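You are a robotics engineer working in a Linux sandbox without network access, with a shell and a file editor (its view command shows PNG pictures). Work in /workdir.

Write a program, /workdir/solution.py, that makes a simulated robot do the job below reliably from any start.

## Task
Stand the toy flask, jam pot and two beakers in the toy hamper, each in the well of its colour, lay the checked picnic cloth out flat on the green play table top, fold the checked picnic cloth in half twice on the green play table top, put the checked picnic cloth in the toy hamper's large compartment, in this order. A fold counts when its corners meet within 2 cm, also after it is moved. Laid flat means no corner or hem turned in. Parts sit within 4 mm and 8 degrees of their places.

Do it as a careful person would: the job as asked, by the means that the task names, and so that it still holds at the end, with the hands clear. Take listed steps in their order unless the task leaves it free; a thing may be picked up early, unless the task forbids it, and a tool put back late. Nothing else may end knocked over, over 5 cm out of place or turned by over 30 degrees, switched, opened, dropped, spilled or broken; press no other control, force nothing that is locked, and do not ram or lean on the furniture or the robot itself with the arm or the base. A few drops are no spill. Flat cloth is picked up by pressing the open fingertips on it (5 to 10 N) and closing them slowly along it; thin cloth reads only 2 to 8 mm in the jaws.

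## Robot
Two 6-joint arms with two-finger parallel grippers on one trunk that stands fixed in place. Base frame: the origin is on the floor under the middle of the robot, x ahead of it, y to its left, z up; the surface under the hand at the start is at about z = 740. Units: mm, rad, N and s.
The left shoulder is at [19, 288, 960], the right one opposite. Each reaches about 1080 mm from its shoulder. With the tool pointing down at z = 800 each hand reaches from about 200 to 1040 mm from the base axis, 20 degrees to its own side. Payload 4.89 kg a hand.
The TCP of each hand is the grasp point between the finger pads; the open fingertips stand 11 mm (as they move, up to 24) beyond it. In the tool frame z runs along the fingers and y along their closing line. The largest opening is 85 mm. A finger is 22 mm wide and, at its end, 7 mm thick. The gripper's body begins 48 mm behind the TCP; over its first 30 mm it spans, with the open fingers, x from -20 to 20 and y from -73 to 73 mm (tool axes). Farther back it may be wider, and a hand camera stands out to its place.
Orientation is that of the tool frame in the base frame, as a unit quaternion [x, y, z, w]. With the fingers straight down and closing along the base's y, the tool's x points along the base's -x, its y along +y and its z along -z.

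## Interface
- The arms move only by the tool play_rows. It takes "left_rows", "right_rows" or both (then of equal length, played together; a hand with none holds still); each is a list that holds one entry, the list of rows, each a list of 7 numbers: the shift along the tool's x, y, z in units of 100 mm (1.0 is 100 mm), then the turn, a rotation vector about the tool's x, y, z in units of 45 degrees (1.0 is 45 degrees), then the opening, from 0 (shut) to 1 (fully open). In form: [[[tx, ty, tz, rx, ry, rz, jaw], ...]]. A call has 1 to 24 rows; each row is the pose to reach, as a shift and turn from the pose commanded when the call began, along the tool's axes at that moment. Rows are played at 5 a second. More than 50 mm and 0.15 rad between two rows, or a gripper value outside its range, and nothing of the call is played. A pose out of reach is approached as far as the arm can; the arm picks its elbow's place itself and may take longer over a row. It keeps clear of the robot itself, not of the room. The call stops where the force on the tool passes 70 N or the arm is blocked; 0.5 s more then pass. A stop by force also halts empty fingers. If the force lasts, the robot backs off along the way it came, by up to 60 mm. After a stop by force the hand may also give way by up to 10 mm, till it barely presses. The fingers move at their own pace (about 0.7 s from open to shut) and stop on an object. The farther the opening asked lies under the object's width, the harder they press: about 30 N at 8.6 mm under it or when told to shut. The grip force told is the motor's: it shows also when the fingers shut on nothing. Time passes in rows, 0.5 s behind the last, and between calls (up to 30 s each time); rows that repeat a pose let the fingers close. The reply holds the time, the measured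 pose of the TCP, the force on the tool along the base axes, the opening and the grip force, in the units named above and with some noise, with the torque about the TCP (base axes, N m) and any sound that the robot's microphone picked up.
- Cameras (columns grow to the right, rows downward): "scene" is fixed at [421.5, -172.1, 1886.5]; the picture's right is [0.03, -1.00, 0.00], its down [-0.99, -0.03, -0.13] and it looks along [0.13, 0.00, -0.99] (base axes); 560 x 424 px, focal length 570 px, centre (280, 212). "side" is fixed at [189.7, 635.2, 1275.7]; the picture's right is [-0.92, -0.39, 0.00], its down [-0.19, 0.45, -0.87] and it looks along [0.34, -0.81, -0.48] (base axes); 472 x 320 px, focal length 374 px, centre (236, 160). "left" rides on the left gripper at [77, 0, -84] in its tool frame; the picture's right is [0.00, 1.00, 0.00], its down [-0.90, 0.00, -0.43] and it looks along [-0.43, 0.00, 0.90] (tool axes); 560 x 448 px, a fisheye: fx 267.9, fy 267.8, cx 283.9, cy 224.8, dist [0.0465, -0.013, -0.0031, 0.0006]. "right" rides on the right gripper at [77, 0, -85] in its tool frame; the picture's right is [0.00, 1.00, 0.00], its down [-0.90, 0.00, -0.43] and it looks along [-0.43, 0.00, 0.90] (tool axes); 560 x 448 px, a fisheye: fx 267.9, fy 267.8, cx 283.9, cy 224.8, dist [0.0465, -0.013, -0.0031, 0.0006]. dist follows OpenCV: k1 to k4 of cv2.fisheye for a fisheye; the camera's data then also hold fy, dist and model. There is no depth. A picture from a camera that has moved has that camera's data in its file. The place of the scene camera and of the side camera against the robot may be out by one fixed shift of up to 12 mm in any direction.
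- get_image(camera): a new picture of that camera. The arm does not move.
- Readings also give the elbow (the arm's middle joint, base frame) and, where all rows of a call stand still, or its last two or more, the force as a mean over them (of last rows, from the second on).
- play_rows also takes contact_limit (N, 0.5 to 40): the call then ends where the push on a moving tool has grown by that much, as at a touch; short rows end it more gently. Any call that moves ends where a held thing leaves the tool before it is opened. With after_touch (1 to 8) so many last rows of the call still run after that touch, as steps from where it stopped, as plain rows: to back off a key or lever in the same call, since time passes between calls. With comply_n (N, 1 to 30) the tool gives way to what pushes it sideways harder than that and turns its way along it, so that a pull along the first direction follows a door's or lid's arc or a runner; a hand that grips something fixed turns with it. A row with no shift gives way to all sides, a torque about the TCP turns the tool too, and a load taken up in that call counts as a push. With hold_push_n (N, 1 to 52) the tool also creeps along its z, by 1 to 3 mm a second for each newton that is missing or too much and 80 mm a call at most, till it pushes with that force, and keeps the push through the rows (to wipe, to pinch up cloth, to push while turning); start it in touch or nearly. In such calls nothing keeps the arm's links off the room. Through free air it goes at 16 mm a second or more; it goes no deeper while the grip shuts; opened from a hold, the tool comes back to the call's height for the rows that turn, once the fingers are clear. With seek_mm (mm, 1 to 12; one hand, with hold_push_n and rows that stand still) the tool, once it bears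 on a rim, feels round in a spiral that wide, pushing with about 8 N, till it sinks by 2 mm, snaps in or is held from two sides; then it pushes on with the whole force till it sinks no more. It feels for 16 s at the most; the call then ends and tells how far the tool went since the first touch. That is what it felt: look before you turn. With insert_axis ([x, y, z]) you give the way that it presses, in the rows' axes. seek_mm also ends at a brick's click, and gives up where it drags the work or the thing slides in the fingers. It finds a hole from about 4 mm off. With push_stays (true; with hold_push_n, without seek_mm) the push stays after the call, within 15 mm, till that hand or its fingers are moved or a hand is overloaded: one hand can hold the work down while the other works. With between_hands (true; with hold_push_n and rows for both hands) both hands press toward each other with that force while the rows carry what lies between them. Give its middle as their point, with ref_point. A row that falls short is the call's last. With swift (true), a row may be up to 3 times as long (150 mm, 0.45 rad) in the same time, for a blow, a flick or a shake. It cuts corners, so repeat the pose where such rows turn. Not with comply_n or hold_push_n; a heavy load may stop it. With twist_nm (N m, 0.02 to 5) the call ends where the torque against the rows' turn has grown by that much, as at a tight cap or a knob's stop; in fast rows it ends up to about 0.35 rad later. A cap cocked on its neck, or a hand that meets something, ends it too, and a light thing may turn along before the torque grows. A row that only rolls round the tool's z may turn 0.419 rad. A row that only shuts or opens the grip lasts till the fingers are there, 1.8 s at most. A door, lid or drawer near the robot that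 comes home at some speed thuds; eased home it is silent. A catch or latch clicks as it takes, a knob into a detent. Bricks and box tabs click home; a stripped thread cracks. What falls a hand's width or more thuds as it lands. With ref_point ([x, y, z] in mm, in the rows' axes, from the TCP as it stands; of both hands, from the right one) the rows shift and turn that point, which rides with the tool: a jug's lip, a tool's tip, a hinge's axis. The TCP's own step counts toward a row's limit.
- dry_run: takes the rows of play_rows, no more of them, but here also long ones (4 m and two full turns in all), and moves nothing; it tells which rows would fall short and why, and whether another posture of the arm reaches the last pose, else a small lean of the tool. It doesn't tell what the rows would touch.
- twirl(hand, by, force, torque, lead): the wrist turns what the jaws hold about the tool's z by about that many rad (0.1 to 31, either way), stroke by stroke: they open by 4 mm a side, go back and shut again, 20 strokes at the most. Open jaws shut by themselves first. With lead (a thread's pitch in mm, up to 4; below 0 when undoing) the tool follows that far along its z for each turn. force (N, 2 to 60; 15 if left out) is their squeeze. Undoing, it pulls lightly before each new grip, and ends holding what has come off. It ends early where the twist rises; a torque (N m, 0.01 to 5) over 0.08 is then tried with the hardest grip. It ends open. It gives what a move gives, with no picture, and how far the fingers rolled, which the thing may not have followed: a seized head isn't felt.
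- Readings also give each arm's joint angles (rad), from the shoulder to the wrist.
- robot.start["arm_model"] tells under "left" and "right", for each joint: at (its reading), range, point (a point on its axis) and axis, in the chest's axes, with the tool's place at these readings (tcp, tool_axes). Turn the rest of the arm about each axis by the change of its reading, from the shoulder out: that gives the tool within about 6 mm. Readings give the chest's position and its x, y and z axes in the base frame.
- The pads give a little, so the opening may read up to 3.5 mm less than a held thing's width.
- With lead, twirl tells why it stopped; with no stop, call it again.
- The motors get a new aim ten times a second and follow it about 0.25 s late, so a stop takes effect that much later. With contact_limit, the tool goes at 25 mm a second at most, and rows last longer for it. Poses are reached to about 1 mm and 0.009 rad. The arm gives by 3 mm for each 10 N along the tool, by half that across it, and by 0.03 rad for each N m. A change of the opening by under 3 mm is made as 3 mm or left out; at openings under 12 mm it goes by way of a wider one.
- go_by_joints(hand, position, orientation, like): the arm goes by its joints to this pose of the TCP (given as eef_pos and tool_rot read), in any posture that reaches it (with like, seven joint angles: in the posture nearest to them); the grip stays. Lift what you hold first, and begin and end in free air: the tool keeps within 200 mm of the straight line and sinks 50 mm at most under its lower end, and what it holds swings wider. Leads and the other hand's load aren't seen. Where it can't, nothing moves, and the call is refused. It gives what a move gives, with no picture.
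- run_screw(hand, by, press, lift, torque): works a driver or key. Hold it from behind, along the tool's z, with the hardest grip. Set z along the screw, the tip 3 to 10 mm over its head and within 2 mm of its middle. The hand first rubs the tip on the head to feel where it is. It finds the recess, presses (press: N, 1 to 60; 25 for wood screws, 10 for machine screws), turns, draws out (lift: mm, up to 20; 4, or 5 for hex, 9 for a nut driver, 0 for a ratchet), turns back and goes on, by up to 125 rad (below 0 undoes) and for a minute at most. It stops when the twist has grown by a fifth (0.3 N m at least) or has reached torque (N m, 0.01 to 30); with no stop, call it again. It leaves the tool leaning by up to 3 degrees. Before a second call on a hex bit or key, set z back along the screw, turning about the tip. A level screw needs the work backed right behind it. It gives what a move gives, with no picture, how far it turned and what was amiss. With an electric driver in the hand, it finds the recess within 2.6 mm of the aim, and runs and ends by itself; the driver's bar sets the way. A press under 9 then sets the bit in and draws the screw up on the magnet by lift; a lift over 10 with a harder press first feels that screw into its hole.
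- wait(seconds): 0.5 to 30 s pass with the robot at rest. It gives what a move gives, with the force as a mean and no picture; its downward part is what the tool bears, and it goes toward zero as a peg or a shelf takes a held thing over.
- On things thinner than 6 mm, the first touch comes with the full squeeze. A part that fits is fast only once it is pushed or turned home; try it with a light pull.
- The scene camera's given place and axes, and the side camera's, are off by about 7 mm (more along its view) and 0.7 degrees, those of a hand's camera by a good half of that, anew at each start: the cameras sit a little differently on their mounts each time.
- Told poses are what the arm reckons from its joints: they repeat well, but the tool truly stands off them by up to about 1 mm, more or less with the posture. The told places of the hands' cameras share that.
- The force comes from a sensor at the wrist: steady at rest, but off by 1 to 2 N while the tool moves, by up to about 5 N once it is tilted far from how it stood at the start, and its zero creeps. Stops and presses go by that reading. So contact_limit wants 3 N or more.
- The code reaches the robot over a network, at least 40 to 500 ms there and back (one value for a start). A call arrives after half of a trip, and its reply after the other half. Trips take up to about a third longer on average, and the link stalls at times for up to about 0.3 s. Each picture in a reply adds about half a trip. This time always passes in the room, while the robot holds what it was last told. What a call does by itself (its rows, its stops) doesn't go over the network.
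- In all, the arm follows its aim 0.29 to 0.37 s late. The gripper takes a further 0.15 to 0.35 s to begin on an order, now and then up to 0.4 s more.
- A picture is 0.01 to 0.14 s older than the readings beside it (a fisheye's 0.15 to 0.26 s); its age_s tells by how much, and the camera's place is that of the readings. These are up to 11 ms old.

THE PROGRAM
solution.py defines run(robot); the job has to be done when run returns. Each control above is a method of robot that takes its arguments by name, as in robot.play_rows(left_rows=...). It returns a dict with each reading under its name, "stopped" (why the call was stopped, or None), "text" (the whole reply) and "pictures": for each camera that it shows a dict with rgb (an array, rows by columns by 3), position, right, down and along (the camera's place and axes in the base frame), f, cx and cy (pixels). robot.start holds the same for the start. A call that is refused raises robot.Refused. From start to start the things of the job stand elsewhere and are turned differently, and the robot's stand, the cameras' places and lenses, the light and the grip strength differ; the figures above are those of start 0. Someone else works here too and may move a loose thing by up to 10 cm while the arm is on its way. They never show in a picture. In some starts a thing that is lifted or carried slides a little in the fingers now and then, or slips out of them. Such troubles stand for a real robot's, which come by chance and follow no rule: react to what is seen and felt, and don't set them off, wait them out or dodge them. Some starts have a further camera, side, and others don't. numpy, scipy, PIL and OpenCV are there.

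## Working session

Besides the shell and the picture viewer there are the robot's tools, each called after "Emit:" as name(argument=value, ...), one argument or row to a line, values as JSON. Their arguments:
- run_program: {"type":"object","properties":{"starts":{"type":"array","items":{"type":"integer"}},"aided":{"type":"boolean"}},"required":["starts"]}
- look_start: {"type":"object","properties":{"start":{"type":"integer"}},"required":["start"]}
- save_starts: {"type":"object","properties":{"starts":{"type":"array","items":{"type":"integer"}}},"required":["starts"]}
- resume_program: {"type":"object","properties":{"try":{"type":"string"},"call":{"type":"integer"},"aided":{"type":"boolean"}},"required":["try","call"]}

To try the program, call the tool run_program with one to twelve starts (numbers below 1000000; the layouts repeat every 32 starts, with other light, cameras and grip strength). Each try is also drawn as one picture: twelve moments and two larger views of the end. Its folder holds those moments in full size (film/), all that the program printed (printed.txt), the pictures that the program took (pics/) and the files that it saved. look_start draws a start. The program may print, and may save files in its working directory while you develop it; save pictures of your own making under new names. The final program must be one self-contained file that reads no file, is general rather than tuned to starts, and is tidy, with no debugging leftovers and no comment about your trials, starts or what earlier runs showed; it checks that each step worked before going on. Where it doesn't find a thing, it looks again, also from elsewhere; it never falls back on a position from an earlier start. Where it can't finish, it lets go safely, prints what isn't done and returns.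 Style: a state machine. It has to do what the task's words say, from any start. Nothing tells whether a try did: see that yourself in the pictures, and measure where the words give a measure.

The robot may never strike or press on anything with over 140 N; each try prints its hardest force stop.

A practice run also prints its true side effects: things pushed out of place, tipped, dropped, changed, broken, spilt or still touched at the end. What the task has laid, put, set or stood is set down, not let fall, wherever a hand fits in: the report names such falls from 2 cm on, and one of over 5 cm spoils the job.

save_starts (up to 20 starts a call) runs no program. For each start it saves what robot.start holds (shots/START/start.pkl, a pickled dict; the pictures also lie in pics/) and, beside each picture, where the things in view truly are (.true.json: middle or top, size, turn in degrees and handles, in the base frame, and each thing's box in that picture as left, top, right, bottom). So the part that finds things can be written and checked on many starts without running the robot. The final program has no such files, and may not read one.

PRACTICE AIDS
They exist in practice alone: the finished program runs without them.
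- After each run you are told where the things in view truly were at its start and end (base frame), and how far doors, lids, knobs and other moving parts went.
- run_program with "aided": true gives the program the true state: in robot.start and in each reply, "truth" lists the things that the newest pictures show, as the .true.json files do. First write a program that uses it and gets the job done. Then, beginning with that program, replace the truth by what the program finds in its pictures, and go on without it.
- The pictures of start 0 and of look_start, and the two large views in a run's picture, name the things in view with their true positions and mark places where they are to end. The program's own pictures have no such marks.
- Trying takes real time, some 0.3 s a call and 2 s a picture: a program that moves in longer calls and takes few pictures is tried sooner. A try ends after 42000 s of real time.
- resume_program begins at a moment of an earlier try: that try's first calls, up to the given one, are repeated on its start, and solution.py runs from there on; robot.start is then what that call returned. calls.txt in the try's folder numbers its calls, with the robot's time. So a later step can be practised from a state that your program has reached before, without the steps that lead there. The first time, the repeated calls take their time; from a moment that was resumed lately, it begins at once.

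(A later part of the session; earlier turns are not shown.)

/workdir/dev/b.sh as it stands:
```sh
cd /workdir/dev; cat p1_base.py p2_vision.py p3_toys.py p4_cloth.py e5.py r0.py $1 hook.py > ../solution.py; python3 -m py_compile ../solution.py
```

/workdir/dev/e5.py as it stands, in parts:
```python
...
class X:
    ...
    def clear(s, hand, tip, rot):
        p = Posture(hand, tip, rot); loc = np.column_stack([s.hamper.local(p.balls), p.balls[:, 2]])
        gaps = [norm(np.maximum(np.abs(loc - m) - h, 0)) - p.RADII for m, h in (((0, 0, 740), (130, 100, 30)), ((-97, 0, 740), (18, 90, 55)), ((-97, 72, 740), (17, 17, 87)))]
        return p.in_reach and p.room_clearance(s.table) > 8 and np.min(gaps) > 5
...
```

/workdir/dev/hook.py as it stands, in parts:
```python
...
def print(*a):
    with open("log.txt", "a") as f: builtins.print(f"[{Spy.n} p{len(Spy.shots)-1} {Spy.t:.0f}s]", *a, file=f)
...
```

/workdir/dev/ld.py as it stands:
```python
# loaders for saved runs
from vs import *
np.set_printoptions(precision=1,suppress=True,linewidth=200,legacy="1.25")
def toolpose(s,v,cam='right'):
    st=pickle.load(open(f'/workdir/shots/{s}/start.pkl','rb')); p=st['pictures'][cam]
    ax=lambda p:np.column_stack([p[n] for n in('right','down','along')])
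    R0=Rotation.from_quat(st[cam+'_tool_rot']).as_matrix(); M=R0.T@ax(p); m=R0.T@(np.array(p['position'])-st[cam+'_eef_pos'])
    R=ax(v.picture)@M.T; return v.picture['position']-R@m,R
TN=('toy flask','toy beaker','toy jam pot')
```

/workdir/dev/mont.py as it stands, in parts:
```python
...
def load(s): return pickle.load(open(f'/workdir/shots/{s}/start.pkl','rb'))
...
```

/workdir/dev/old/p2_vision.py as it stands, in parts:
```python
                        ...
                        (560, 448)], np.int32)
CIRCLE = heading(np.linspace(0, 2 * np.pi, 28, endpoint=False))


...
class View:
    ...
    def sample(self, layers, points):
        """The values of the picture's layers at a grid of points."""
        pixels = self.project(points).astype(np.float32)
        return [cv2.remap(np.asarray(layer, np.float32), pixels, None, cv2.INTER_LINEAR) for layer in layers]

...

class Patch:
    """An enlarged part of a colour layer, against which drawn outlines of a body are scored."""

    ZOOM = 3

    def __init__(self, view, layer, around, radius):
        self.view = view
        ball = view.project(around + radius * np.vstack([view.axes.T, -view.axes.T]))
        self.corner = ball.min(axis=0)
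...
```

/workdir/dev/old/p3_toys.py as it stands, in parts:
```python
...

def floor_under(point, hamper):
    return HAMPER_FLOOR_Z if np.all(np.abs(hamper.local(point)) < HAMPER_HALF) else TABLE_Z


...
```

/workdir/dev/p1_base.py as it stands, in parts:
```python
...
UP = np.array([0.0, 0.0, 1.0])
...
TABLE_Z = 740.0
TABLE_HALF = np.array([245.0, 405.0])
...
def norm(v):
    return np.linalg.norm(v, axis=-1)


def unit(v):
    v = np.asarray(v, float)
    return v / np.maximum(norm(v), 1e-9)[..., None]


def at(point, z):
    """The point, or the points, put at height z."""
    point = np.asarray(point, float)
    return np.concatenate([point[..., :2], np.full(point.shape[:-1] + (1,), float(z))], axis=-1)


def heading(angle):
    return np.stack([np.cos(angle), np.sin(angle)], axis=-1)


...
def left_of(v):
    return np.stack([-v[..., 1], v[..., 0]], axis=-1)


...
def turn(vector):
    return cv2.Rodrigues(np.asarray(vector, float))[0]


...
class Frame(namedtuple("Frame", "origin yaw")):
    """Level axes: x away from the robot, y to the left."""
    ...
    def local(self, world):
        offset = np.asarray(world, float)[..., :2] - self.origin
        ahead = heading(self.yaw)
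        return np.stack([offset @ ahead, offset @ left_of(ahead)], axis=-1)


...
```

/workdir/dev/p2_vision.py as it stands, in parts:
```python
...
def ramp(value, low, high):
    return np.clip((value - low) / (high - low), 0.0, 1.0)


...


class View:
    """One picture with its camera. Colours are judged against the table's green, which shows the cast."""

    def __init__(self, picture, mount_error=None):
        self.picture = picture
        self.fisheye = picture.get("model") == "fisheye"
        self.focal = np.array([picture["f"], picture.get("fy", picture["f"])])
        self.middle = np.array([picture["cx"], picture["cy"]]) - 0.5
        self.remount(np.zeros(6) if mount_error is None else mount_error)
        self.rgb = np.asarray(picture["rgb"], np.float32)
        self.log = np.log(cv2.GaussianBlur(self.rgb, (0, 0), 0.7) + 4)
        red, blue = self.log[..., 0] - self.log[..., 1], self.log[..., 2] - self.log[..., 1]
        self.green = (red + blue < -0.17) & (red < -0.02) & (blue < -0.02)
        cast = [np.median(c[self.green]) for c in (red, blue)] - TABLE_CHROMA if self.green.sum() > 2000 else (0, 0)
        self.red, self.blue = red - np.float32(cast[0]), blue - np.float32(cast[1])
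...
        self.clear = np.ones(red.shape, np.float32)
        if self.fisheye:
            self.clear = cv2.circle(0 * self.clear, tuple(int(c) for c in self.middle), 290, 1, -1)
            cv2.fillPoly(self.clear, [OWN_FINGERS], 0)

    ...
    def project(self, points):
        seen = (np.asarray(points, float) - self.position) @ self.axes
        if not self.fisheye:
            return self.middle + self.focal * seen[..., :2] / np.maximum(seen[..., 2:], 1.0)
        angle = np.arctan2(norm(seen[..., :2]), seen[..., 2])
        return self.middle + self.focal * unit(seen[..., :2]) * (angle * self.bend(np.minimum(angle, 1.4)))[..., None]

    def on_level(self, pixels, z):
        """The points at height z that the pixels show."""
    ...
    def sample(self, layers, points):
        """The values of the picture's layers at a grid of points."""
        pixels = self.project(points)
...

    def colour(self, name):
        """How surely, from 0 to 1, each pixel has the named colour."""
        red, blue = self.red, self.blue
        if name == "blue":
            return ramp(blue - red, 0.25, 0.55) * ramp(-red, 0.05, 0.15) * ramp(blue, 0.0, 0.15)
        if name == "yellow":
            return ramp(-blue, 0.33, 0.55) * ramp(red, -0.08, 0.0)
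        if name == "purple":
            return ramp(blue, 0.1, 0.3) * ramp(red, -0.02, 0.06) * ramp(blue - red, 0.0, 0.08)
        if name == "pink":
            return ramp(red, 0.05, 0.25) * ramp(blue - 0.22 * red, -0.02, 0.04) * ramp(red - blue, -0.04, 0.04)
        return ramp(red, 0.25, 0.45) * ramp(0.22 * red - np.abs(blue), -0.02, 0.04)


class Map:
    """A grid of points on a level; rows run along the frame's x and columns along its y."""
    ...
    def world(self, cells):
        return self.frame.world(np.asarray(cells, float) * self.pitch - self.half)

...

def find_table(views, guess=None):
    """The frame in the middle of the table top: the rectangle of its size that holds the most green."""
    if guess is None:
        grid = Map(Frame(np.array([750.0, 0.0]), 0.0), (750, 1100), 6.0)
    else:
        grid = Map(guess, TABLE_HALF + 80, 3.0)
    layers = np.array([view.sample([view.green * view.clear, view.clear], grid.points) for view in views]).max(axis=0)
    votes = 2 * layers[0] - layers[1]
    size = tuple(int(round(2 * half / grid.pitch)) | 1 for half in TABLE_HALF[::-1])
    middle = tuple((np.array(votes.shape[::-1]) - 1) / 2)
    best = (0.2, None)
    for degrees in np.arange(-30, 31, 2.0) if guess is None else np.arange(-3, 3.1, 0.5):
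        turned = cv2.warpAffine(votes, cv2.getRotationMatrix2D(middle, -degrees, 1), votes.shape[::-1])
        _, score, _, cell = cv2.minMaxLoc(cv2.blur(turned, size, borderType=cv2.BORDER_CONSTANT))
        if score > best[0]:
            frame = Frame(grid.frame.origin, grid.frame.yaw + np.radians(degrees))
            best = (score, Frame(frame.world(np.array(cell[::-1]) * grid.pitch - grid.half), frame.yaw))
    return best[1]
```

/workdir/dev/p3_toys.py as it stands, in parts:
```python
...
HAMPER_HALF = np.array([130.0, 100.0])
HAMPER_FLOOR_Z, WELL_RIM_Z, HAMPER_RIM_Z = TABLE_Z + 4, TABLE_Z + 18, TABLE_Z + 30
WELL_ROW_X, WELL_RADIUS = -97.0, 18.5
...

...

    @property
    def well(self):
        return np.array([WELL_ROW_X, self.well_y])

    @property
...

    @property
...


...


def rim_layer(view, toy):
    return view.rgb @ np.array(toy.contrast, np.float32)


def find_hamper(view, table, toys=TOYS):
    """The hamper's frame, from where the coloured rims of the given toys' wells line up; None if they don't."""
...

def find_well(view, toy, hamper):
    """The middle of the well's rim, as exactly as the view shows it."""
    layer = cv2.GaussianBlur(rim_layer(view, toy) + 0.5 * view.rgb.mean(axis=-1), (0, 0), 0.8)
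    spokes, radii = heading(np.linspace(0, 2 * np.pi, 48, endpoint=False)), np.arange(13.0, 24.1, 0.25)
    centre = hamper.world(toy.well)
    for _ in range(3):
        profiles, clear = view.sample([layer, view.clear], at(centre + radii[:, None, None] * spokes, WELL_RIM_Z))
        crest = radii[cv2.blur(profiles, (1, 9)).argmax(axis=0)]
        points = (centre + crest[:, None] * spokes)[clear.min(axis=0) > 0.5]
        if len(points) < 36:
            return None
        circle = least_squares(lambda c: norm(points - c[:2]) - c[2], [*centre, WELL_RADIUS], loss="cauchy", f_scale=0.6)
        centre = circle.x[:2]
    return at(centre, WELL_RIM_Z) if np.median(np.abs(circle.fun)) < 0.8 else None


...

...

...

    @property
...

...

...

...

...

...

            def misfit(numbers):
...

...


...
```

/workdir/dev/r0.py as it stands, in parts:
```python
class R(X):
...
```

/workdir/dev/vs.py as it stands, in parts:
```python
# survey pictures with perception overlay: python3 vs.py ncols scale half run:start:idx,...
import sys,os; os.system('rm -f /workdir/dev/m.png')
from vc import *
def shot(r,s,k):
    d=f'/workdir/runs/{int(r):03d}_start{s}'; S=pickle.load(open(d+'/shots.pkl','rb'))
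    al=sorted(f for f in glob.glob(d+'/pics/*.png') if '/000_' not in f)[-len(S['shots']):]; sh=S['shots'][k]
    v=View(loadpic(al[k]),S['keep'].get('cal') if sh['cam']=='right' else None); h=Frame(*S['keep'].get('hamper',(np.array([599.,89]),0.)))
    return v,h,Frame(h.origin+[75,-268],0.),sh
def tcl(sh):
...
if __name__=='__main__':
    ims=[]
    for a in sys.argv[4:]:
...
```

View /workdir/dev/m.png

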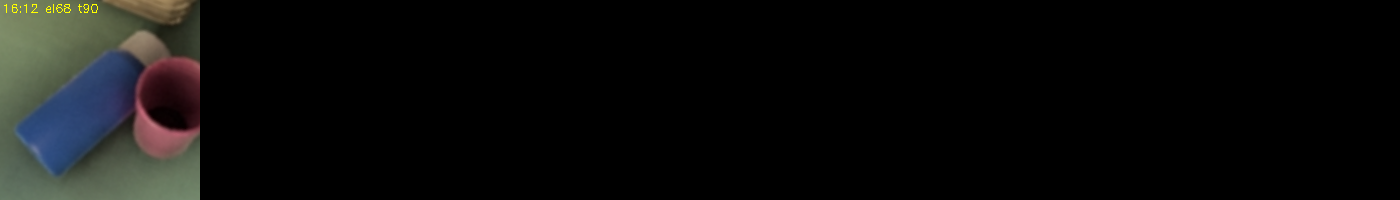

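```bash
cd /workdir/dev && mkdir -p old && cp p?_*.py old/ && python3 - <<'E'
s=open('p2_vision.py').read()
s=s[:s.index('class Patch:')].rstrip()+'\n'
s=s.replace('CIRCLE = heading(np.linspace(0, 2 * np.pi, 28, endpoint=False))\n','')
open('p2_vision.py','w').write(s)
s=open('p3_toys.py').read()
a=s.index('class Toy('); b=s.index('def rim_layer')
s=s[:a]+'''class Toy(namedtuple("Toy", "name colour contrast well_y grip_at body cap")):
    """A round toy; its coloured body and its white cap are each given as rings of (height, radius)."""

    @property
    def well(self):
        return np.array([WELL_ROW_X, self.well_y])

    @property
    def height(self):
        return max(height for height, _ in self.body + self.cap)

    @property
    def radius(self):
        return max(radius for _, radius in self.body + self.cap)


TOYS = (Toy("flask", "blue", (-1.0, 0.0, 1.0), 72.0, 50.0, ((0, 16), (58, 16), (67, 12.5)), ((67, 13), (82, 12))),
        Toy("jam pot", "purple", (0.2, -1.0, 0.8), -72.0, 36.0, ((0, 16), (40, 16)), ((40, 17), (48, 17))),
        Toy("yellow beaker", "yellow", (0.5, 0.5, -1.0), 24.0, 38.0, ((0, 14), (50, 17.3)), ()),
        Toy("pink beaker", "pink", (0.7, -1.0, 0.3), -24.0, 38.0, ((0, 14), (50, 17.3)), ()))


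'''+s[b:]
a=s.index('def floor_under')
s=s[:a]+'''class Sighting(namedtuple("Sighting", "toy middle axis")):
    """A toy at a place, with its axis pointing from its foot to its top."""

    def level(self, height):
        """The point of the axis that far above the foot."""
        return self.middle + (height - self.toy.height / 2) * self.axis

    @property
    def upright(self):
        return self.axis[2] > 0.9

    def hulls(self, view):
        """The points around the body, and around the cap, as the view would show them."""
        across = unit(np.cross(self.axis, [1.0, 0.0, 0.0] if self.upright else UP))
        circle = heading(np.linspace(0, 2 * np.pi, 36, endpoint=False)) @ [across, np.cross(self.axis, across)]
        parts = [np.vstack([self.level(height) + radius * circle for height, radius in rings])
                 for rings in (self.toy.body, self.toy.cap) if rings]
        return [part[cv2.convexHull(view.project(part).astype(np.float32), returnPoints=False)[:, 0]] for part in parts]

    def labels(self, view):
        """A picture with 1 on the body and 2 on the cap."""
        labels = np.zeros(view.clear.shape, np.uint8)
        parts = list(enumerate(self.hulls(view), 1))
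        cap_in_front = (view.position - self.level(self.toy.body[-1][0])) @ self.axis > 0
        for label, hull in parts if cap_in_front else parts[::-1]:
            cv2.fillConvexPoly(labels, np.round(view.project(hull) * 16).astype(np.int32), label, shift=4)
        return labels

    def likeness(self, view, colour):
        """1 where the colour fills the body and no more, and the cap is white."""
        labels = self.labels(view) * (view.clear > 0)
        body, cap = labels == 1, labels == 2
        rim = (cv2.dilate(labels, np.ones((11, 11))) > 0) & (cv2.dilate(labels, np.ones((3, 3))) == 0)
        found = colour[body].sum() + view.white[cap].sum() - colour[rim].sum()
        return float(found / max(np.count_nonzero(labels), 150))

    def edges(self, view, reach):
        """Points of the outline with their normals in the picture, and the pixels of the nearest true edges."""
        labels, points, normals = self.labels(view), [], []
        for label, hull in enumerate(self.hulls(view), 1):
            hull = np.vstack([hull, hull[:1]])
            lengths = np.concatenate([[0], np.cumsum(norm(np.diff(view.project(hull), axis=0)))])
            spaced = np.column_stack([np.interp(np.arange(0, lengths[-1], 2.0), lengths, c) for c in hull.T])
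            pixels = view.project(spaced)
            outward = -left_of(unit(np.roll(pixels, -1, axis=0) - np.roll(pixels, 1, axis=0)))
            inside, outside = (pick(labels, pixels + way * outward, cv2.INTER_NEAREST) for way in (-1.5, 1.5))
            shown = (inside == label) & (outside < label) & (pick(view.clear, pixels) > 0.5)
            points.append(spaced[shown])
            normals.append(outward[shown])
        points, normals = np.vstack(points), np.vstack(normals)
        steps = np.arange(-reach, reach + 0.1, 0.25)
        lines = view.project(points)[:, None] + steps[:, None] * normals[:, None]
        change = pick(view.rgb, lines + normals[:, None]) - pick(view.rgb, lines - normals[:, None])
        strength = norm(change - 0.5 * change.mean(axis=-1, keepdims=True)) * (1 - 0.5 * (steps / reach) ** 2)
        sharp = strength.max(axis=1) > 6
        return points[sharp], normals[sharp], lines[np.arange(len(lines)), strength.argmax(axis=1)][sharp]

    def fitted(self, view, shifts, turns=()):
        """The sighting, shifted along and turned about the given directions till it lies on the view's edges."""
        shifts, turns, sighting = np.reshape(shifts, (-1, 3)), np.reshape(turns, (-1, 3)) / 30.0, self
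        for reach in (7.0, 5.0, 3.0, 2.0):
            points, normals, pixels = sighting.edges(view, reach)

            def misfit(numbers):
                shift, rot = numbers[:len(shifts)] @ shifts, turn(numbers[len(shifts):] @ turns)
                moved = view.project(sighting.middle + shift + (points - sighting.middle) @ rot.T)
                return np.concatenate([np.sum((moved - pixels) * normals, axis=-1), 0.3 * numbers])

            found = least_squares(misfit, np.zeros(len(shifts) + len(turns)), loss="cauchy", f_scale=reach / 3).x
            sighting = Sighting(self.toy, sighting.middle + found[:len(shifts)] @ shifts,
                                turn(found[len(shifts):] @ turns) @ sighting.axis)
        return sighting


def colour_outside_well(view, toy, hamper):
    ring = hamper.world(toy.well + (WELL_RADIUS + 5) * heading(np.arange(0, 6.3, 0.3)))
    well = view.project(np.vstack([at(ring, HAMPER_FLOOR_Z), at(ring, WELL_RIM_Z)]))
    return cv2.fillConvexPoly(view.colour(toy.colour), cv2.convexHull(well.astype(np.int32)), 0)


def find_toy(view, toy, table, hamper):
    """The toy as it stands or lies outside its well, or None."""
    colour = colour_outside_well(view, toy, hamper) * view.clear
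    solid = cv2.morphologyEx((colour > 0.5).astype(np.uint8), cv2.MORPH_OPEN, np.ones((3, 3)))
    _, _, sizes, centres = cv2.connectedComponentsWithStats(cv2.morphologyEx(solid, cv2.MORPH_CLOSE, np.ones((7, 7))))
    on_table = np.all(np.abs(table.local(view.on_level(centres, TABLE_Z + 20))) < TABLE_HALF + 5, axis=-1)
    blobs = [blob for blob in np.argsort(-sizes[:, -1]) if blob and on_table[blob] and sizes[blob, -1] > 60]
    guesses = []
    for blob in blobs[:2]:
        in_hamper = np.all(np.abs(hamper.local(view.on_level(centres[blob], WELL_RIM_Z))) < HAMPER_HALF)
        floor = HAMPER_FLOOR_Z if in_hamper else TABLE_Z
        for axis in (UP, *at(heading(np.radians(np.arange(0, 360, 20))), 0)):
            z = floor + (toy.height / 2 if axis[2] else toy.radius - 0.5)
            guess = Sighting(toy, view.on_level(centres[blob], z), axis)
            for _ in range(2):
                body = np.argwhere((guess.labels(view) == 1) & (view.clear > 0))
                drawn = body.mean(axis=0)[::-1] if len(body) else centres[blob]
                guess = guess._replace(middle=guess.middle + view.on_level(centres[blob], z) - view.on_level(drawn, z))
            guesses.append(guess)

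    def merit(sighting):
        return sighting.likeness(view, colour) + 0.05 * sighting.upright

    likely = sorted(guesses, key=lambda guess: -merit(guess) - guess.upright)[:len(blobs[:2]) + 2]
    best = max((guess.fitted(view, np.eye(3)[:2], () if guess.upright else UP) for guess in likely), key=merit, default=None)
    return best if best and merit(best) > 0.5 else None
'''
open('p3_toys.py','w').write(s)
s=open('p2_vision.py').read()
s=s.replace('''class View:''','''def pick(layer, pixels, blend=cv2.INTER_LINEAR):
    """The layer's values at a row or a grid of pixels."""
    if not pixels.size:
        return np.zeros(pixels.shape[:-1] + layer.shape[2:])
    values = cv2.remap(np.asarray(layer, np.float32), pixels.reshape(len(pixels), -1, 2).astype(np.float32), None, blend)
    return values.reshape(pixels.shape[:-1] + layer.shape[2:])


class View:''')
s=s.replace('''        pixels = self.project(points).astype(np.float32)
        return [cv2.remap(np.asarray(layer, np.float32), pixels, None, cv2.INTER_LINEAR) for layer in layers]''','''        pixels = self.project(points)
        return [pick(layer, pixels) for layer in layers]''')
s=s.replace('''        self.clear = np.ones(red.shape, np.float32)''','''        self.white = ramp(self.red + self.blue, -0.22, -0.12) * ramp(-np.hypot(self.red, self.blue), -0.36, -0.24)
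        self.clear = np.ones(red.shape, np.float32)''')
open('p2_vision.py','w').write(s)
E
cat > a3.py <<'E'
# find_toy on overview + hover pictures against truth
from ld import *
import re
ims=[]
for s in (0,1,2,3,5,8,9,10,13,16,18,22):
    v,h,table,sh=shot(7,s,3); th=[t for t in sh['truth'] if t['name']=='toy hamper'][0]; off=h.origin-th['centre'][:2]; out=[]
    ks=[int(re.search(r' p(\d+) ',l)[1])-2 for l in open(f'/workdir/runs/007_start{s}/log.txt') if ' set ' in l]
    if s==16: ks=[4]+ks
    for toy,k in zip(TOYS,ks):
        o=''
        for kk in (3,k):
            v,h,table,sh=shot(7,s,kk); t0=time.time(); f=find_toy(v,toy,table,h); dt=time.time()-t0
            if f is None: o+=' NONE'; continue
            e=min((f.middle[:2]-t['centre'][:2]-off for t in sh['truth'] if t['name'] in TN),key=norm)
            o+=' %.1f,%.1f%s/%.2f'%(*e,'' if f.upright else 'LY',f.likeness(v,v.colour(toy.colour)))
        out.append(o)
    print(s,*out,round(dt,2),sep=' |')
E
python3 a3.py
```

```text
0 | 0.7,0.4/0.85 0.7,0.1/0.88 | -0.2,0.3/0.90 -0.6,-0.0/0.88 | -0.1,-0.5/0.95 0.2,-0.9/0.96 | 0.5,0.4/0.81 0.7,-0.1/0.84 |0.12
1 | 0.1,0.3/0.86 -0.3,0.7/0.91 | 0.0,-0.4/0.92 -0.3,-0.2/0.93 | 0.3,-0.2/0.96 -0.2,0.0/0.97 | -0.5,0.0/0.87 -0.5,0.2/0.90 |0.11
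2 | -0.1,0.6/0.90 -0.5,-0.2/0.90 | -0.8,0.5/0.90 -0.4,-0.1/0.93 | -0.1,0.6/0.97 -0.0,-0.4/0.97 | 0.3,0.1/0.85 0.6,-0.0/0.92 |0.13
3 | -0.3,-1.8/0.83 -0.6,-0.6/0.91 | -0.5,-0.7/0.90 0.1,-1.4/0.91 | 0.1,-1.4/0.96 0.5,-1.4/0.93 | 0.5,-1.0/0.75 0.6,-0.7/0.76 |0.12
5 | -0.7,-0.4/0.87 -0.6,-0.7/0.90 | -0.3,0.7/0.91 -0.4,0.2/0.92 | 0.0,-0.0/0.93 -0.1,-0.3/0.97 | 0.7,0.5/0.82 0.2,-0.1/0.86 |0.14
8 | 0.3,-1.0/0.86 -0.1,-0.2/0.90 | 0.1,-1.4/0.90 0.3,-1.2/0.93 | 1.2,-0.3/0.92 0.3,0.4/0.94 | 0.6,-1.0/0.78 0.6,-1.7/0.79 |0.13
9 | 0.2,0.7/0.85 -0.9,0.5/0.90 | -0.7,-0.5/0.91 -0.2,-0.1/0.89 | 0.2,1.4/0.90 0.5,0.5/0.96 | 0.5,0.4/0.84 0.3,-0.5/0.88 |0.12
10 | -0.4,-1.1/0.85 -1.0,-0.6/0.93 | -0.7,0.6/0.91 -0.8,-0.3/0.93 | 0.0,-0.0/0.95 -0.4,-0.0/0.96 | 0.3,0.7/0.86 -0.3,-0.2/0.89 |0.13
13 | -0.6,-1.1/0.86 -0.0,-1.2/0.91 | 0.4,-1.1/0.91 0.7,-1.3/0.92 | 0.2,0.4/0.96 -0.2,0.6/0.96 | 0.2,-1.0/0.85 -0.2,-0.9/0.89 |0.18
16 | -0.0,0.8/0.88 -0.5,0.5/0.91 | -0.7,0.1/0.90 -0.0,0.0/0.87 | -0.2,0.0/0.87 0.4,-0.3/0.82 | 0.5,1.6/0.72 -0.2,0.8/0.81 |0.12
18 | -0.4,-0.4/0.83 -0.6,0.4/0.89 | -0.7,-0.2/0.90 0.4,-0.3/0.89 | -0.6,-0.8/0.91 -0.2,-0.5/0.97 | -0.0,0.1/0.88 1.6,-1.2/0.86 |0.11
22 | -0.4,0.1/0.87 0.1,0.6/0.91 | -0.1,-0.3/0.90 -0.5,0.8/0.89 | -0.0,0.3/0.96 -0.2,1.1/0.97 | 0.4,0.6/0.82 -0.1,0.6/0.92 |0.13
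```

```bash
cd /workdir/dev
cat > a4.py <<'E'
# shape refinement: alternate pose fit and ring fit
from ld import *
import re
data={t.name:[] for t in TOYS}
for s in (0,1,2,3,5,8,10,18,22):
    ks=[int(re.search(r' p(\d+) ',l)[1]) for l in open(f'/workdir/runs/007_start{s}/log.txt') if ' set ' in l]
    for i,(toy,k) in enumerate(zip(TOYS,ks)):
        v,h,table,sh=shot(7,s,k-2); f=find_toy(v,toy,table,h); data[toy.name].append((v,f))
        for kk in [x-1 for x in ks[:i]][-2:]:
            v,*_=shot(7,s,kk); p=v.project(f.middle)
            if 70<p[0]<490 and 50<p[1]<220: data[toy.name].append((v,f))
for k in (6,9,12):
    v,h,table,sh=shot(7,16,k); f=find_toy(v,TOYS[0],table,h); print(k,f and (f.middle,f.axis*10,f.likeness(v,v.colour('blue'))),[t['centre'] for t in sh['truth'] if t['name']=='toy flask'])
    if f: data['flask']+=[(v,f)]*2
for s in (0,2,5,10,18,22):
    k=[int(re.search(r' p(\d+) ',l)[1]) for l in open(f'/workdir/runs/007_start{s}/log.txt') if ' set ' in l][-1]+1
    v,h,table,sh=shot(7,s,k); data['flask'].append((v,Sighting(TOYS[0],at(h.world(TOYS[0].well),785),UP)))
def strength(toy,D):
    tot=0
    for v,f in D:
        p,n,px=f._replace(toy=toy).edges(v,3.); r=np.sum((v.project(p)-px)*n,-1); tot+=np.mean(np.log1p((r/.7)**2))
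    return tot/len(D)
for toy in TOYS[:3]:
    D=data[toy.name]; nb=len(toy.body); P=np.array(toy.body+toy.cap,float)
    mk=lambda P:toy._replace(body=tuple(map(tuple,P[:nb])),cap=tuple(map(tuple,P[nb:])))
    free=[[(i,1)] for i in range(len(P))]+([[(nb-1,0),(nb,0)]] if toy.cap else [])+([[(1,0)]] if nb==3 else [])
    for step in (1.,1.,.5,.5,.25):
        D=[(v,f._replace(toy=mk(P)).fitted(v,np.eye(3)[:2],() if f.upright else UP)) for v,f in D]; best=strength(mk(P),D)
        for g in free:
            for sg in (1,-1):
                Q=P.copy()
                for i,j in g: Q[i,j]+=sg*step*(1 if j else 2)
                c=strength(mk(Q),D)
                if c<best: best,P=c,Q; break
    print(toy.name,len(D),round(best,2),P.tolist())
E
time python3 a4.py
```

```text
6 (array([753. , -93.4, 755.5]), array([-3.7, -9.3,  0. ]), 0.8348034434460215) [[758.0, -78.0, 756.0]]
9 (array([758.1, -77.4, 755.5]), array([3.7, 9.3, 0. ]), 0.9305464517762805) [[758.0, -78.0, 756.0]]
12 (array([756.4, -77.6, 755.5]), array([3.6, 9.3, 0. ]), 0.8311750840351655) [[758.0, -78.0, 756.0]]
flask 21 0.4 [[0.0, 15.25], [54.0, 16.5], [68.0, 14.0], [68.0, 14.0], [82.0, 12.25]]
jam pot 10 0.21 [[0.0, 16.25], [41.0, 17.25], [41.0, 17.0], [48.0, 17.0]]
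yellow beaker 12 0.28 [[0.0, 14.5], [50.0, 17.3]]
real	0m17.094s
user	0m16.195s
sys	0m0.871s
```

```bash
cd /workdir/dev && python3 - <<'E'
s=open('p3_toys.py').read()
s=s.replace('((0, 16), (58, 16), (67, 12.5)), ((67, 13), (82, 12))','((0, 15.5), (54, 16), (68, 14)), ((68, 14), (82, 12.3))').replace('((0, 16), (40, 16)), ((40, 17), (48, 17))','((0, 16.3), (41, 17)), ((41, 17), (48, 17))').replace('((0, 14), (50','((0, 14.5), (50').replace('len(blobs[:2]) + 2]','len(blobs[:2]) + 4]')
open('p3_toys.py','w').write(s)
E
cat > a5.py <<'E'
from ld import *
import re
for s in (0,1,2,3,5,8,9,10,13,18,22):
    ks=[int(re.search(r' p(\d+) ',l)[1]) for l in open(f'/workdir/runs/007_start{s}/log.txt') if ' set ' in l]; out=[]; fin=[]
    for toy,k in zip(TOYS,ks):
        v,h,table,sh=shot(7,s,k-2); f=find_toy(v,toy,table,h)
        v,*_=shot(7,s,k-1); p,R=toolpose(s,v); g=f.fitted(v,np.eye(3)[:2]); lg=g.likeness(v,v.colour(toy.colour)); d0=R.T@(g.middle-f.middle); loc=R.T@(g.middle-p)
        v,_,_,sh=shot(7,s,k); p,R=toolpose(s,v); e=Sighting(toy,p+R@loc,UP); q=e.fitted(v,np.eye(3),R[:,1]); d=R.T@(q.level(0)-e.level(0))
        th=[t for t in sh['truth'] if t['name']=='toy hamper'][0]; w=find_well(v,toy,h)
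        out.append('g%.1f y%.1f/%.1f h%.1f,%.1f,%.1f t%.0f/%.1f w%s'%(d0[0],loc[1],lg,*d,np.degrees(q.axis@R[:,0]),q.likeness(v,v.colour(toy.colour)),'--' if w is None else '%.1f,%.1f'%tuple(w[:2]-h.world(toy.well))))
        v,*_=shot(7,s,ks[-1]+1); e=Sighting(toy,at(h.world(toy.well),744+toy.height/2),UP); q=e.fitted(v,np.eye(3)[:2]); fin.append('%.1f/%.1f'%(norm(q.middle-e.middle),q.likeness(v,v.colour(toy.colour))))
    print(s,*out,' '.join(fin),sep=' |')
E
python3 a5.py
```

```text
0 |g0.9 y-0.8/0.9 h-1.6,-0.0,0.2 t1/0.9 w-0.5,0.7 |g0.2 y-0.7/0.9 h-1.1,0.1,0.9 t1/0.9 w-0.1,0.4 |g-1.0 y-0.5/0.9 h-0.7,0.0,1.3 t-1/1.0 w-0.8,0.5 |g-0.4 y-0.6/0.8 h-0.4,0.1,1.8 t-3/0.9 w-0.9,0.3 |2.1/0.9 1.8/0.9 0.7/0.8 0.2/0.8
1 |g0.0 y0.4/0.9 h-1.1,0.1,0.2 t1/0.9 w-0.3,0.0 |g0.2 y0.6/0.9 h-0.5,-0.2,0.3 t1/1.0 w-0.3,0.8 |g-0.4 y0.6/0.9 h-0.2,-0.0,1.4 t-2/0.9 w1.9,-3.8 |g0.3 y0.6/0.9 h-0.5,0.1,1.5 t-2/0.9 w5.1,-3.7 |1.9/0.9 1.9/0.8 2.5/0.8 2.2/0.8
2 |g0.6 y-0.1/0.9 h-1.0,0.1,0.2 t1/0.9 w-0.3,0.0 |g0.0 y0.1/0.9 h-0.6,-0.1,0.3 t1/1.0 w-0.3,0.1 |g0.0 y0.1/0.9 h-0.1,-0.0,1.0 t-1/0.9 w-0.8,-0.2 |g0.2 y0.0/0.9 h0.1,0.0,1.3 t-2/0.9 w-0.6,0.0 |1.3/0.9 0.2/0.9 0.8/0.8 0.8/0.9
3 |g0.5 y0.9/1.0 h-1.1,-0.0,-0.3 t1/0.9 w-0.8,-0.3 |g-1.1 y0.9/0.9 h-0.6,-0.0,-0.0 t1/1.0 w-1.2,1.2 |g-1.4 y1.1/0.9 h-0.1,-0.1,0.6 t-1/0.6 w-3.0,3.7 |g-0.7 y0.9/0.8 h-0.0,0.0,0.6 t-2/0.7 w2.1,2.8 |3.4/0.9 2.7/0.8 3.4/0.7 1.9/0.8
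5 |g0.6 y0.1/0.9 h-1.2,0.1,0.1 t1/0.9 w-0.1,0.1 |g0.6 y0.2/0.9 h-0.6,0.1,0.1 t1/1.0 w-0.5,-0.1 |g0.2 y0.3/0.9 h-0.5,-0.0,1.7 t-2/0.9 w-0.1,-0.8 |g0.3 y0.3/0.8 h-0.4,0.1,1.7 t-3/0.9 w0.5,-1.1 |0.7/0.9 1.3/0.9 0.8/0.9 0.9/0.9
8 |g0.5 y-0.4/0.9 h-1.4,0.2,-0.0 t1/0.9 w0.0,-0.6 |g-0.1 y-0.4/0.9 h-1.2,-0.0,0.5 t1/1.0 w-2.3,-0.4 |g0.3 y-0.3/0.9 h-0.0,-0.1,0.6 t-1/0.9 w-3.1,-0.8 |g-0.9 y-0.4/0.8 h-0.1,0.1,0.1 t-0/0.9 w-1.6,-0.2 |3.0/0.9 0.7/0.9 1.7/0.8 1.5/0.8
9 |g0.2 y-0.2/0.9 h-1.3,-0.0,0.4 t1/0.9 w-0.3,0.4 |g-0.4 y-0.2/0.9 h-0.5,-0.1,0.4 t0/1.0 w0.4,0.7 |g0.4 y1.5/0.0 h1.7,0.9,4.0 t-8/-0.0 w0.1,0.8 |g-1.0 y-0.1/0.9 h-0.3,0.1,0.9 t-1/0.9 w-0.0,0.6 |1.0/0.9 0.6/0.9 2.2/0.2 0.7/0.9
10 |g0.7 y0.4/1.0 h-1.5,0.1,0.5 t1/0.9 w-0.2,0.1 |g0.5 y0.3/0.9 h-0.6,0.0,-0.1 t1/1.0 w-1.2,0.3 |g-0.3 y0.4/0.9 h-0.2,0.0,1.1 t-2/0.9 w-0.5,-0.7 |g-0.4 y0.5/0.9 h-0.1,-0.0,0.8 t-2/0.9 w-1.2,-0.3 |0.9/0.9 1.0/0.8 0.5/0.8 0.8/0.8
13 |g1.0 y-1.0/0.9 h-1.4,-0.1,-0.1 t1/0.9 w0.0,-0.2 |g4.8 y-1.2/0.0 h0.4,0.2,-1.9 t1/0.5 w0.6,-5.2 |g0.4 y-1.0/0.9 h0.3,0.0,0.7 t-1/0.9 w-1.1,-6.2 |g-1.5 y-1.1/0.9 h-0.2,0.1,0.6 t-1/0.9 w-3.8,-3.4 |5.6/0.9 2.8/0.2 5.0/0.6 4.6/0.8
18 |g0.5 y-0.4/0.9 h-0.7,0.0,0.4 t0/0.9 w-0.4,0.5 |g-0.3 y-0.3/0.9 h-0.9,0.0,0.5 t1/0.9 w-1.2,0.4 |g-0.3 y-0.3/0.9 h-0.5,0.0,1.3 t-1/1.0 w-0.1,0.2 |g-1.7 y-0.2/0.9 h-0.6,0.0,1.6 t-3/0.9 w-0.7,0.3 |1.6/0.9 1.4/0.9 0.9/0.9 0.8/0.9
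22 |g0.6 y-0.2/0.9 h-0.9,-0.0,0.2 t1/0.9 w0.2,0.2 |g1.0 y-0.2/0.9 h-0.8,-0.0,0.6 t1/1.0 w-0.2,0.9 |g0.0 y0.1/0.9 h-0.2,-0.2,-4.1 t-1/0.9 w-0.3,-0.1 |g-0.1 y0.1/0.9 h-0.0,0.0,0.8 t-2/0.9 w-0.7,0.4 |1.4/0.9 1.0/0.9 0.5/0.8 0.9/0.8
```

```bash
cd /workdir/dev && cat > a6.py <<'E'
from ld import *
import re
for s in (0,1,2,3,5,8,9,10,13,16,18,22):
    ks=[int(re.search(r' p(\d+) ',l)[1]) for l in open(f'/workdir/runs/007_start{s}/log.txt') if ' set ' in l]; out=[]
    for k in (3,ks[-1],ks[-1]+1,ks[-1]+2):
        v,h,table,sh=shot(7,s,k); th=[t for t in sh['truth'] if t['name']=='toy hamper']; f=find_hamper(v,table)
        out.append(f and th and '%.0f,%.0f y%.0f'%(*(f.origin-th[0]['centre'][:2]),np.degrees(f.yaw)-th[0]['yaw']-90))
    print(s,*out,sep=' | ')
import os
for s in sorted(map(int,os.listdir('/workdir/shots'))):
    st=pickle.load(open(f'/workdir/shots/{s}/start.pkl','rb')); T={t['name']:t for c in('left','right','scene') for t in json.load(open(f'/workdir/shots/{s}/pics/000_{c}.true.json'))['things']}
    V={c:View(p) for c,p in st['pictures'].items() if c!='side'}; tb=find_table(V.values()); tt=np.array(T['green play table top']['top'][:2]); th=tt-[75,-268]
    hs=[find_hamper(V[c],tb) for c in('left','scene','right')]
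    print(s,'%d,%d y%.0f'%(*(tb.origin-tt),np.degrees(tb.yaw)),[h and int(norm(h.origin-th)) for h in hs],(np.round(st['left_eef_pos']-at(th,0)),np.round(st['right_eef_pos']-at(th,0)),np.round(st['right_tool_rot'],2).tolist()) if s>31 else '',end='; ')
E
python3 a6.py
```

```text
0 | -1,1 y0 | 0,1 y0 | -1,-1 y0 | -7,41 y0
1 | 2,-2 y0 | 1,-2 y-1 | 9,-15 y-8 | -5,79 y26
2 | -0,-1 y0 | -0,1 y0 | 8,-13 y-8 | -12,33 y-2
3 | 0,-2 y0 | 4,-4 y-3 | 2,2 y1 | -2,8 y1
5 | 1,-1 y0 | 5,-9 y-4 | 3,-1 y0 | -5,31 y-2
8 | 2,-3 y0 | 4,-0 y-1 | 11,-15 y-9 | 1,5 y1
9 | 2,-0 y0 | 0,-0 y0 | 0,2 y2 | -12,54 y12
10 | -2,-2 y0 | 4,-12 y-6 | 2,-2 y0 | -8,32 y0
13 | 1,-3 y0 | 2,-3 y-1 | 18,-38 y-19 | -40,32 y27
16 | -1,-4 y0 | -1,0 y0 | 1,2 y2 | -7,28 y-2
18 | -1,-1 y0 | -1,1 y0 | 1,1 y2 | -9,39 y0
22 | -1,-2 y0 | 3,-10 y-6 | -49,-30 y-40 | -7,32 y-2
0 -3,9 y0 [5, 5, 2] ; 1 -9,-1 y0 [5, 16, 7] ; 2 -5,-3 y0 [3, 5, None] ; 3 1,5 y0 [1, 12, 12] ; 4 -5,9 y0 [6, 10, 20] ; 5 -9,1 y0 [2, 16, 12] ; 6 -9,-1 y0 [7, 12, 6] ; 7 -4,1 y2 [3, 12, 13] ; 8 3,-3 y0 [6, 17, None] ; 9 -1,3 y0 [3, 4, None] ; 10 -3,-3 y0 [5, 3, 5] ; 11 -3,5 y0 [4, 2, 5] ; 12 -13,-11 y0 [4, 19, 8] ; 13 -3,-3 y0 [3, 18, 5] ; 14 -5,7 y0 [3, 13, 7] ; 15 -7,5 y0 [5, 11, 3] ; 16 1,-3 y0 [2, 23, 6] ; 17 -1,-3 y0 [6, 6, 9] ; 18 9,15 y0 [2, 19, 2] ; 19 -9,-3 y0 [3, 9, 11] ; 20 -9,3 y0 [2, 7, 21] ; 21 -5,-3 y0 [3, 28, 6] ; 22 -5,-3 y0 [9, 3, 8] ; 23 1,-1 y0 [1, 16, None] ; 24 -15,-1 y2 [5, 27, 9] ; 25 1,-7 y0 [4, 10, 3] ; 26 -5,5 y0 [5, 13, 8] ; 27 -8,5 y2 [2, 32, 4] ; 28 -11,3 y0 [9, 7, 289] ; 29 -7,3 y0 [2, 7, 2] ; 30 -15,13 y0 [5, 23, 12] ; 31 -15,7 y0 [6, 19, 14] ; 32 9,-15 y0 [6, 22, 2] (array([-46.,   2., 988.]), array([ -97., -412., 1022.]), [0.0, 1.0, 0.0, 0.0]); 33 -3,-1 y0 [2, 14, 7] (array([-200.,   76., 1046.]), array([-144., -436.,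 1061.]), [0.0, 1.0, 0.0, 0.0]); 46 -5,7 y0 [6, 19, 10] (array([-184.,   80., 1009.]), array([-237., -318., 1092.]), [-0.0, 1.0, -0.0, 0.0]); 47 -7,-7 y0 [5, 11, 5] (array([-296.,   53., 1013.]), array([-357., -401., 1074.]), [0.0, 1.0, 0.0, 0.0]); 78 -5,7 y0 [3, 23, 5] (array([ -91.,  131., 1072.]), array([-206., -354., 1081.]), [0.0, 1.0, 0.0, 0.0]); 79 -1,5 y0 [7, 10, 2] (array([-293.,   30., 1053.]), array([-378., -425., 1012.]), [-0.0, 1.0, -0.0, 0.0]); 1000 -9,3 y0 [10, 17, 64] (array([ -53.,   38., 1081.]), array([ -64., -575., 1074.]), [0.0, 1.0, 0.0, 0.0]); 5003 -3,-1 y0 [2, 2, 6] (array([-192.,   18., 1080.]), array([-152., -573., 1051.]), [0.0, 1.0, 0.0, 0.0]); 
```

```bash
cd /workdir/dev && python3 - <<'E'
s=open('p2_vision.py').read()
s=s[:s.index('def find_table')]+'''def find_rectangle(votes, grid, half, turns):
    """The frame of the rectangle of that size that gathers the most votes on the grid, or None."""
    size = tuple(int(2 * length / grid.pitch) | 1 for length in half[::-1])
    middle = tuple((np.array(votes.shape[::-1]) - 1) / 2)
    best = (0.2, None)
    for degrees in turns:
        turned = cv2.warpAffine(votes, cv2.getRotationMatrix2D(middle, -degrees, 1), votes.shape[::-1])
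        scores = cv2.GaussianBlur(cv2.blur(turned, size, borderType=cv2.BORDER_CONSTANT), (0, 0), 1.5)
        _, score, _, cell = cv2.minMaxLoc(scores)
        if score > best[0]:
            frame = Frame(grid.world(middle[::-1]), grid.frame.yaw + np.radians(degrees))
            best = (score, Frame(frame.world((np.array(cell) - middle)[::-1] * grid.pitch), frame.yaw))
    return best[1]


def find_table(views):
    """The frame in the middle of the green table top, or None."""
    grid = Map(Frame(np.array([750.0, 0.0]), 0.0), (750, 1100), 5.0)
    green, clear = np.max([view.sample([view.green * view.clear, view.clear], grid.points) for view in views], axis=0)
    return find_rectangle(2 * green - clear, grid, TABLE_HALF, np.arange(-30, 31, 1.0))
'''
open('p2_vision.py','w').write(s)
s=open('p3_toys.py').read()
a=s.index('def rim_layer'); b=s.index('def find_well')
s=s[:a]+'''def find_hamper(view, table):
    """The frame in the middle of the hamper, the straw-coloured rectangle on the table, or None."""
    grid = Map(table, TABLE_HALF, 1.5, HAMPER_RIM_Z)
    votes = view.sample([(view.colour("straw") - view.green) * view.clear], grid.points)[0]
    return find_rectangle(votes, grid, HAMPER_HALF, np.arange(-40, 41, 1.0))


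'''+s[b:].replace('rim_layer(view, toy) + 0.5 * view.rgb.mean(axis=-1)','view.rgb @ (np.float32(toy.contrast) + np.float32(0.17))')
open('p3_toys.py','w').write(s)
s=open('p2_vision.py').read()
s=s.replace('''        if name == "pink":''','''        if name == "straw":
            return ramp(red, -0.08, -0.02) * ramp(-red, -0.35, -0.25) * ramp(-blue, 0.07, 0.14)
        if name == "pink":''')
open('p2_vision.py','w').write(s)
E
sed -i 's/for k in (3,ks\[-1\]/for k in (0,1,2,3,ks[-1]/; s/,(np.round(st\[.left_eef_pos.*else ..,end/,end/' a6.py
cat >> a6.py <<'E'
print()
for s in (0,1,2,3,5,8,9,10,13,16,18,22):
    R=[shot(7,s,k) for k in (0,1,2,3)]; ks=[int(re.search(r' p(\d+) ',l)[1]) for l in open(f'/workdir/runs/007_start{s}/log.txt') if ' S0 ' in l]
    tb=find_table([r[0] for r in R]); t2=find_table([R[2][0],shot(7,s,ks[0])[0]]); print(s,tb.origin-R[0][2].origin,round(np.degrees(tb.yaw)),t2.origin-R[0][2].origin,round(np.degrees(t2.yaw)),end='; ')
E
python3 a6.py
```

```text
0 | -1,0 y0 | -1,0 y0 | 0,-1 y0 | 1,36 y-1 | -0,-1 y0 | -4,0 y0 | 0,-12 y0
1 | -0,-1 y0 | -0,-1 y0 | -0,-2 y0 | 2,35 y-1 | 1,-1 y0 | -4,-1 y0 | 2,35 y-1
2 | -1,0 y0 | -1,0 y0 | 1,0 y0 | 1,36 y0 | -1,-1 y0 | -2,0 y0 | -4,35 y0
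3 | -0,1 y0 | 1,-0 y0 | 1,-0 y0 | 2,37 y-1 | 1,4 y-1 | -1,1 y0 | 1,-17 y0
5 | 0,1 y0 | 0,1 y0 | 2,-1 y0 | 1,36 y-1 | 2,-2 y0 | -1,1 y0 | 2,-14 y1
8 | 3,0 y0 | 1,0 y0 | 3,-1 y0 | 4,36 y0 | 3,-1 y-1 | 1,1 y0 | 4,35 y-1
9 | -0,-1 y0 | -0,-1 y0 | 1,-2 y0 | 4,35 y-1 | -0,-2 y0 | -2,-1 y0 | 4,34 y-1
10 | -0,-0 y0 | -0,-0 y0 | 1,-0 y0 | 0,36 y-1 | -0,-0 y0 | -2,-0 y0 | 0,34 y-1
13 | 2,-1 y0 | 0,-1 y0 | 2,-1 y0 | 3,35 y-1 | -1,-2 y-1 | 0,-3 y-1 | 5,34 y-1
16 | 0,-0 y0 | 0,-0 y0 | 0,-2 y0 | 0,36 y0 | 0,-0 y-1 | 2,-0 y0 | 1,34 y-1
18 | -1,0 y0 | -1,0 y0 | -1,-1 y0 | -0,36 y-1 | -1,-1 y0 | -4,0 y0 | -1,35 y0
22 | -2,-0 y0 | -2,-2 y0 | -0,-2 y0 | -1,35 y-1 | -2,-0 y0 | -5,-0 y0 | 1,34 y-1
0 0,5 y0 [3, 5, 39]; 1 -5,-5 y0 [5, 17, 31]; 2 -5,0 y0 [4, 7, 38]; 3 0,5 y0 [1, 12, 14]; 4 -5,5 y0 [10, 8, 27]; 5 -10,5 y0 [8, 21, 43]; 6 -5,5 y0 [11, 12, 46]; 7 -1,2 y1 [4, 13, 32]; 8 5,-5 y0 [7, 18, 28]; 9 -5,0 y0 [2, 1, 37]; 10 0,0 y0 [4, 4, 14]; 11 -5,-5 y0 [6, 2, 31]; 12 -15,-5 y0 [5, 18, 33]; 13 -5,-5 y0 [2, 19, 22]; 14 0,5 y0 [4, 13, 40]; 15 -5,0 y0 [9, 12, 46]; 16 5,0 y0 [3, 22, 26]; 17 -5,0 y0 [5, 6, 15]; 18 5,10 y0 [5, 16, 22]; 19 -5,-5 y0 [3, 9, 25]; 20 -5,5 y0 [4, 5, 43]; 21 -5,-15 y0 [6, 29, 6]; 22 -5,0 y0 [8, 4, 11]; 23 5,-5 y0 [0, 13, 37]; 24 -15,0 y0 [5, 24, 36]; 25 5,-5 y0 [4, 9, 9]; 26 -5,0 y0 [3, 15, 16]; 27 -12,13 y1 [4, 30, 17]; 28 -10,0 y0 [9, 7, None]; 29 -5,5 y0 [2, 8, 24]; 30 -10,10 y0 [7, 21, 29]; 31 -15,5 y0 [7, 19, 24]; 32 5,-5 y0 [6, 23, 23]; 33 5,-5 y0 [3, 12, 31]; 46 5,0 y0 [8, 20, 40]; 47 -10,-5 y0 [10, 13, 39]; 78 -5,10 y0 [4, 22, 47]; 79 -5,0 y0 [14, 9, 43]; 1000 -5,5 y0 [9, 14, 21]; 5003 -5,0 y0 [4, 2, 23]; 
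0 [0.8 0.3] 0 [0.8 0.3] 0; 1 [-0.3  1.2] 0 [-0.3  1.2] 0; 2 [0.3 5.5] 0 [0.3 0.5] 0; 3 [ 103.1 -177.8] 19 [-0.3 -0.8] 0; 5 [-0.6 -0. ] 0 [-0.6 -0. ] 0; 8 [-1.7  5. ] 0 [-1.7  0. ] 0; 9 [-0.3  1.1] 0 [-0.3  1.1] 0; 10 [-0.1  0.5] 0 [-0.1  0.5] 0; 13 [-0.9  1.6] 0 [-0.9  1.6] 0; 16 [0.8 0.7] 0 [0.8 0.7] 0; 18 [0.8 5.3] 0 [0.8 0.3] 0; 22 [1.2 0.9] 0 [1.2 0.9] 0; 
```

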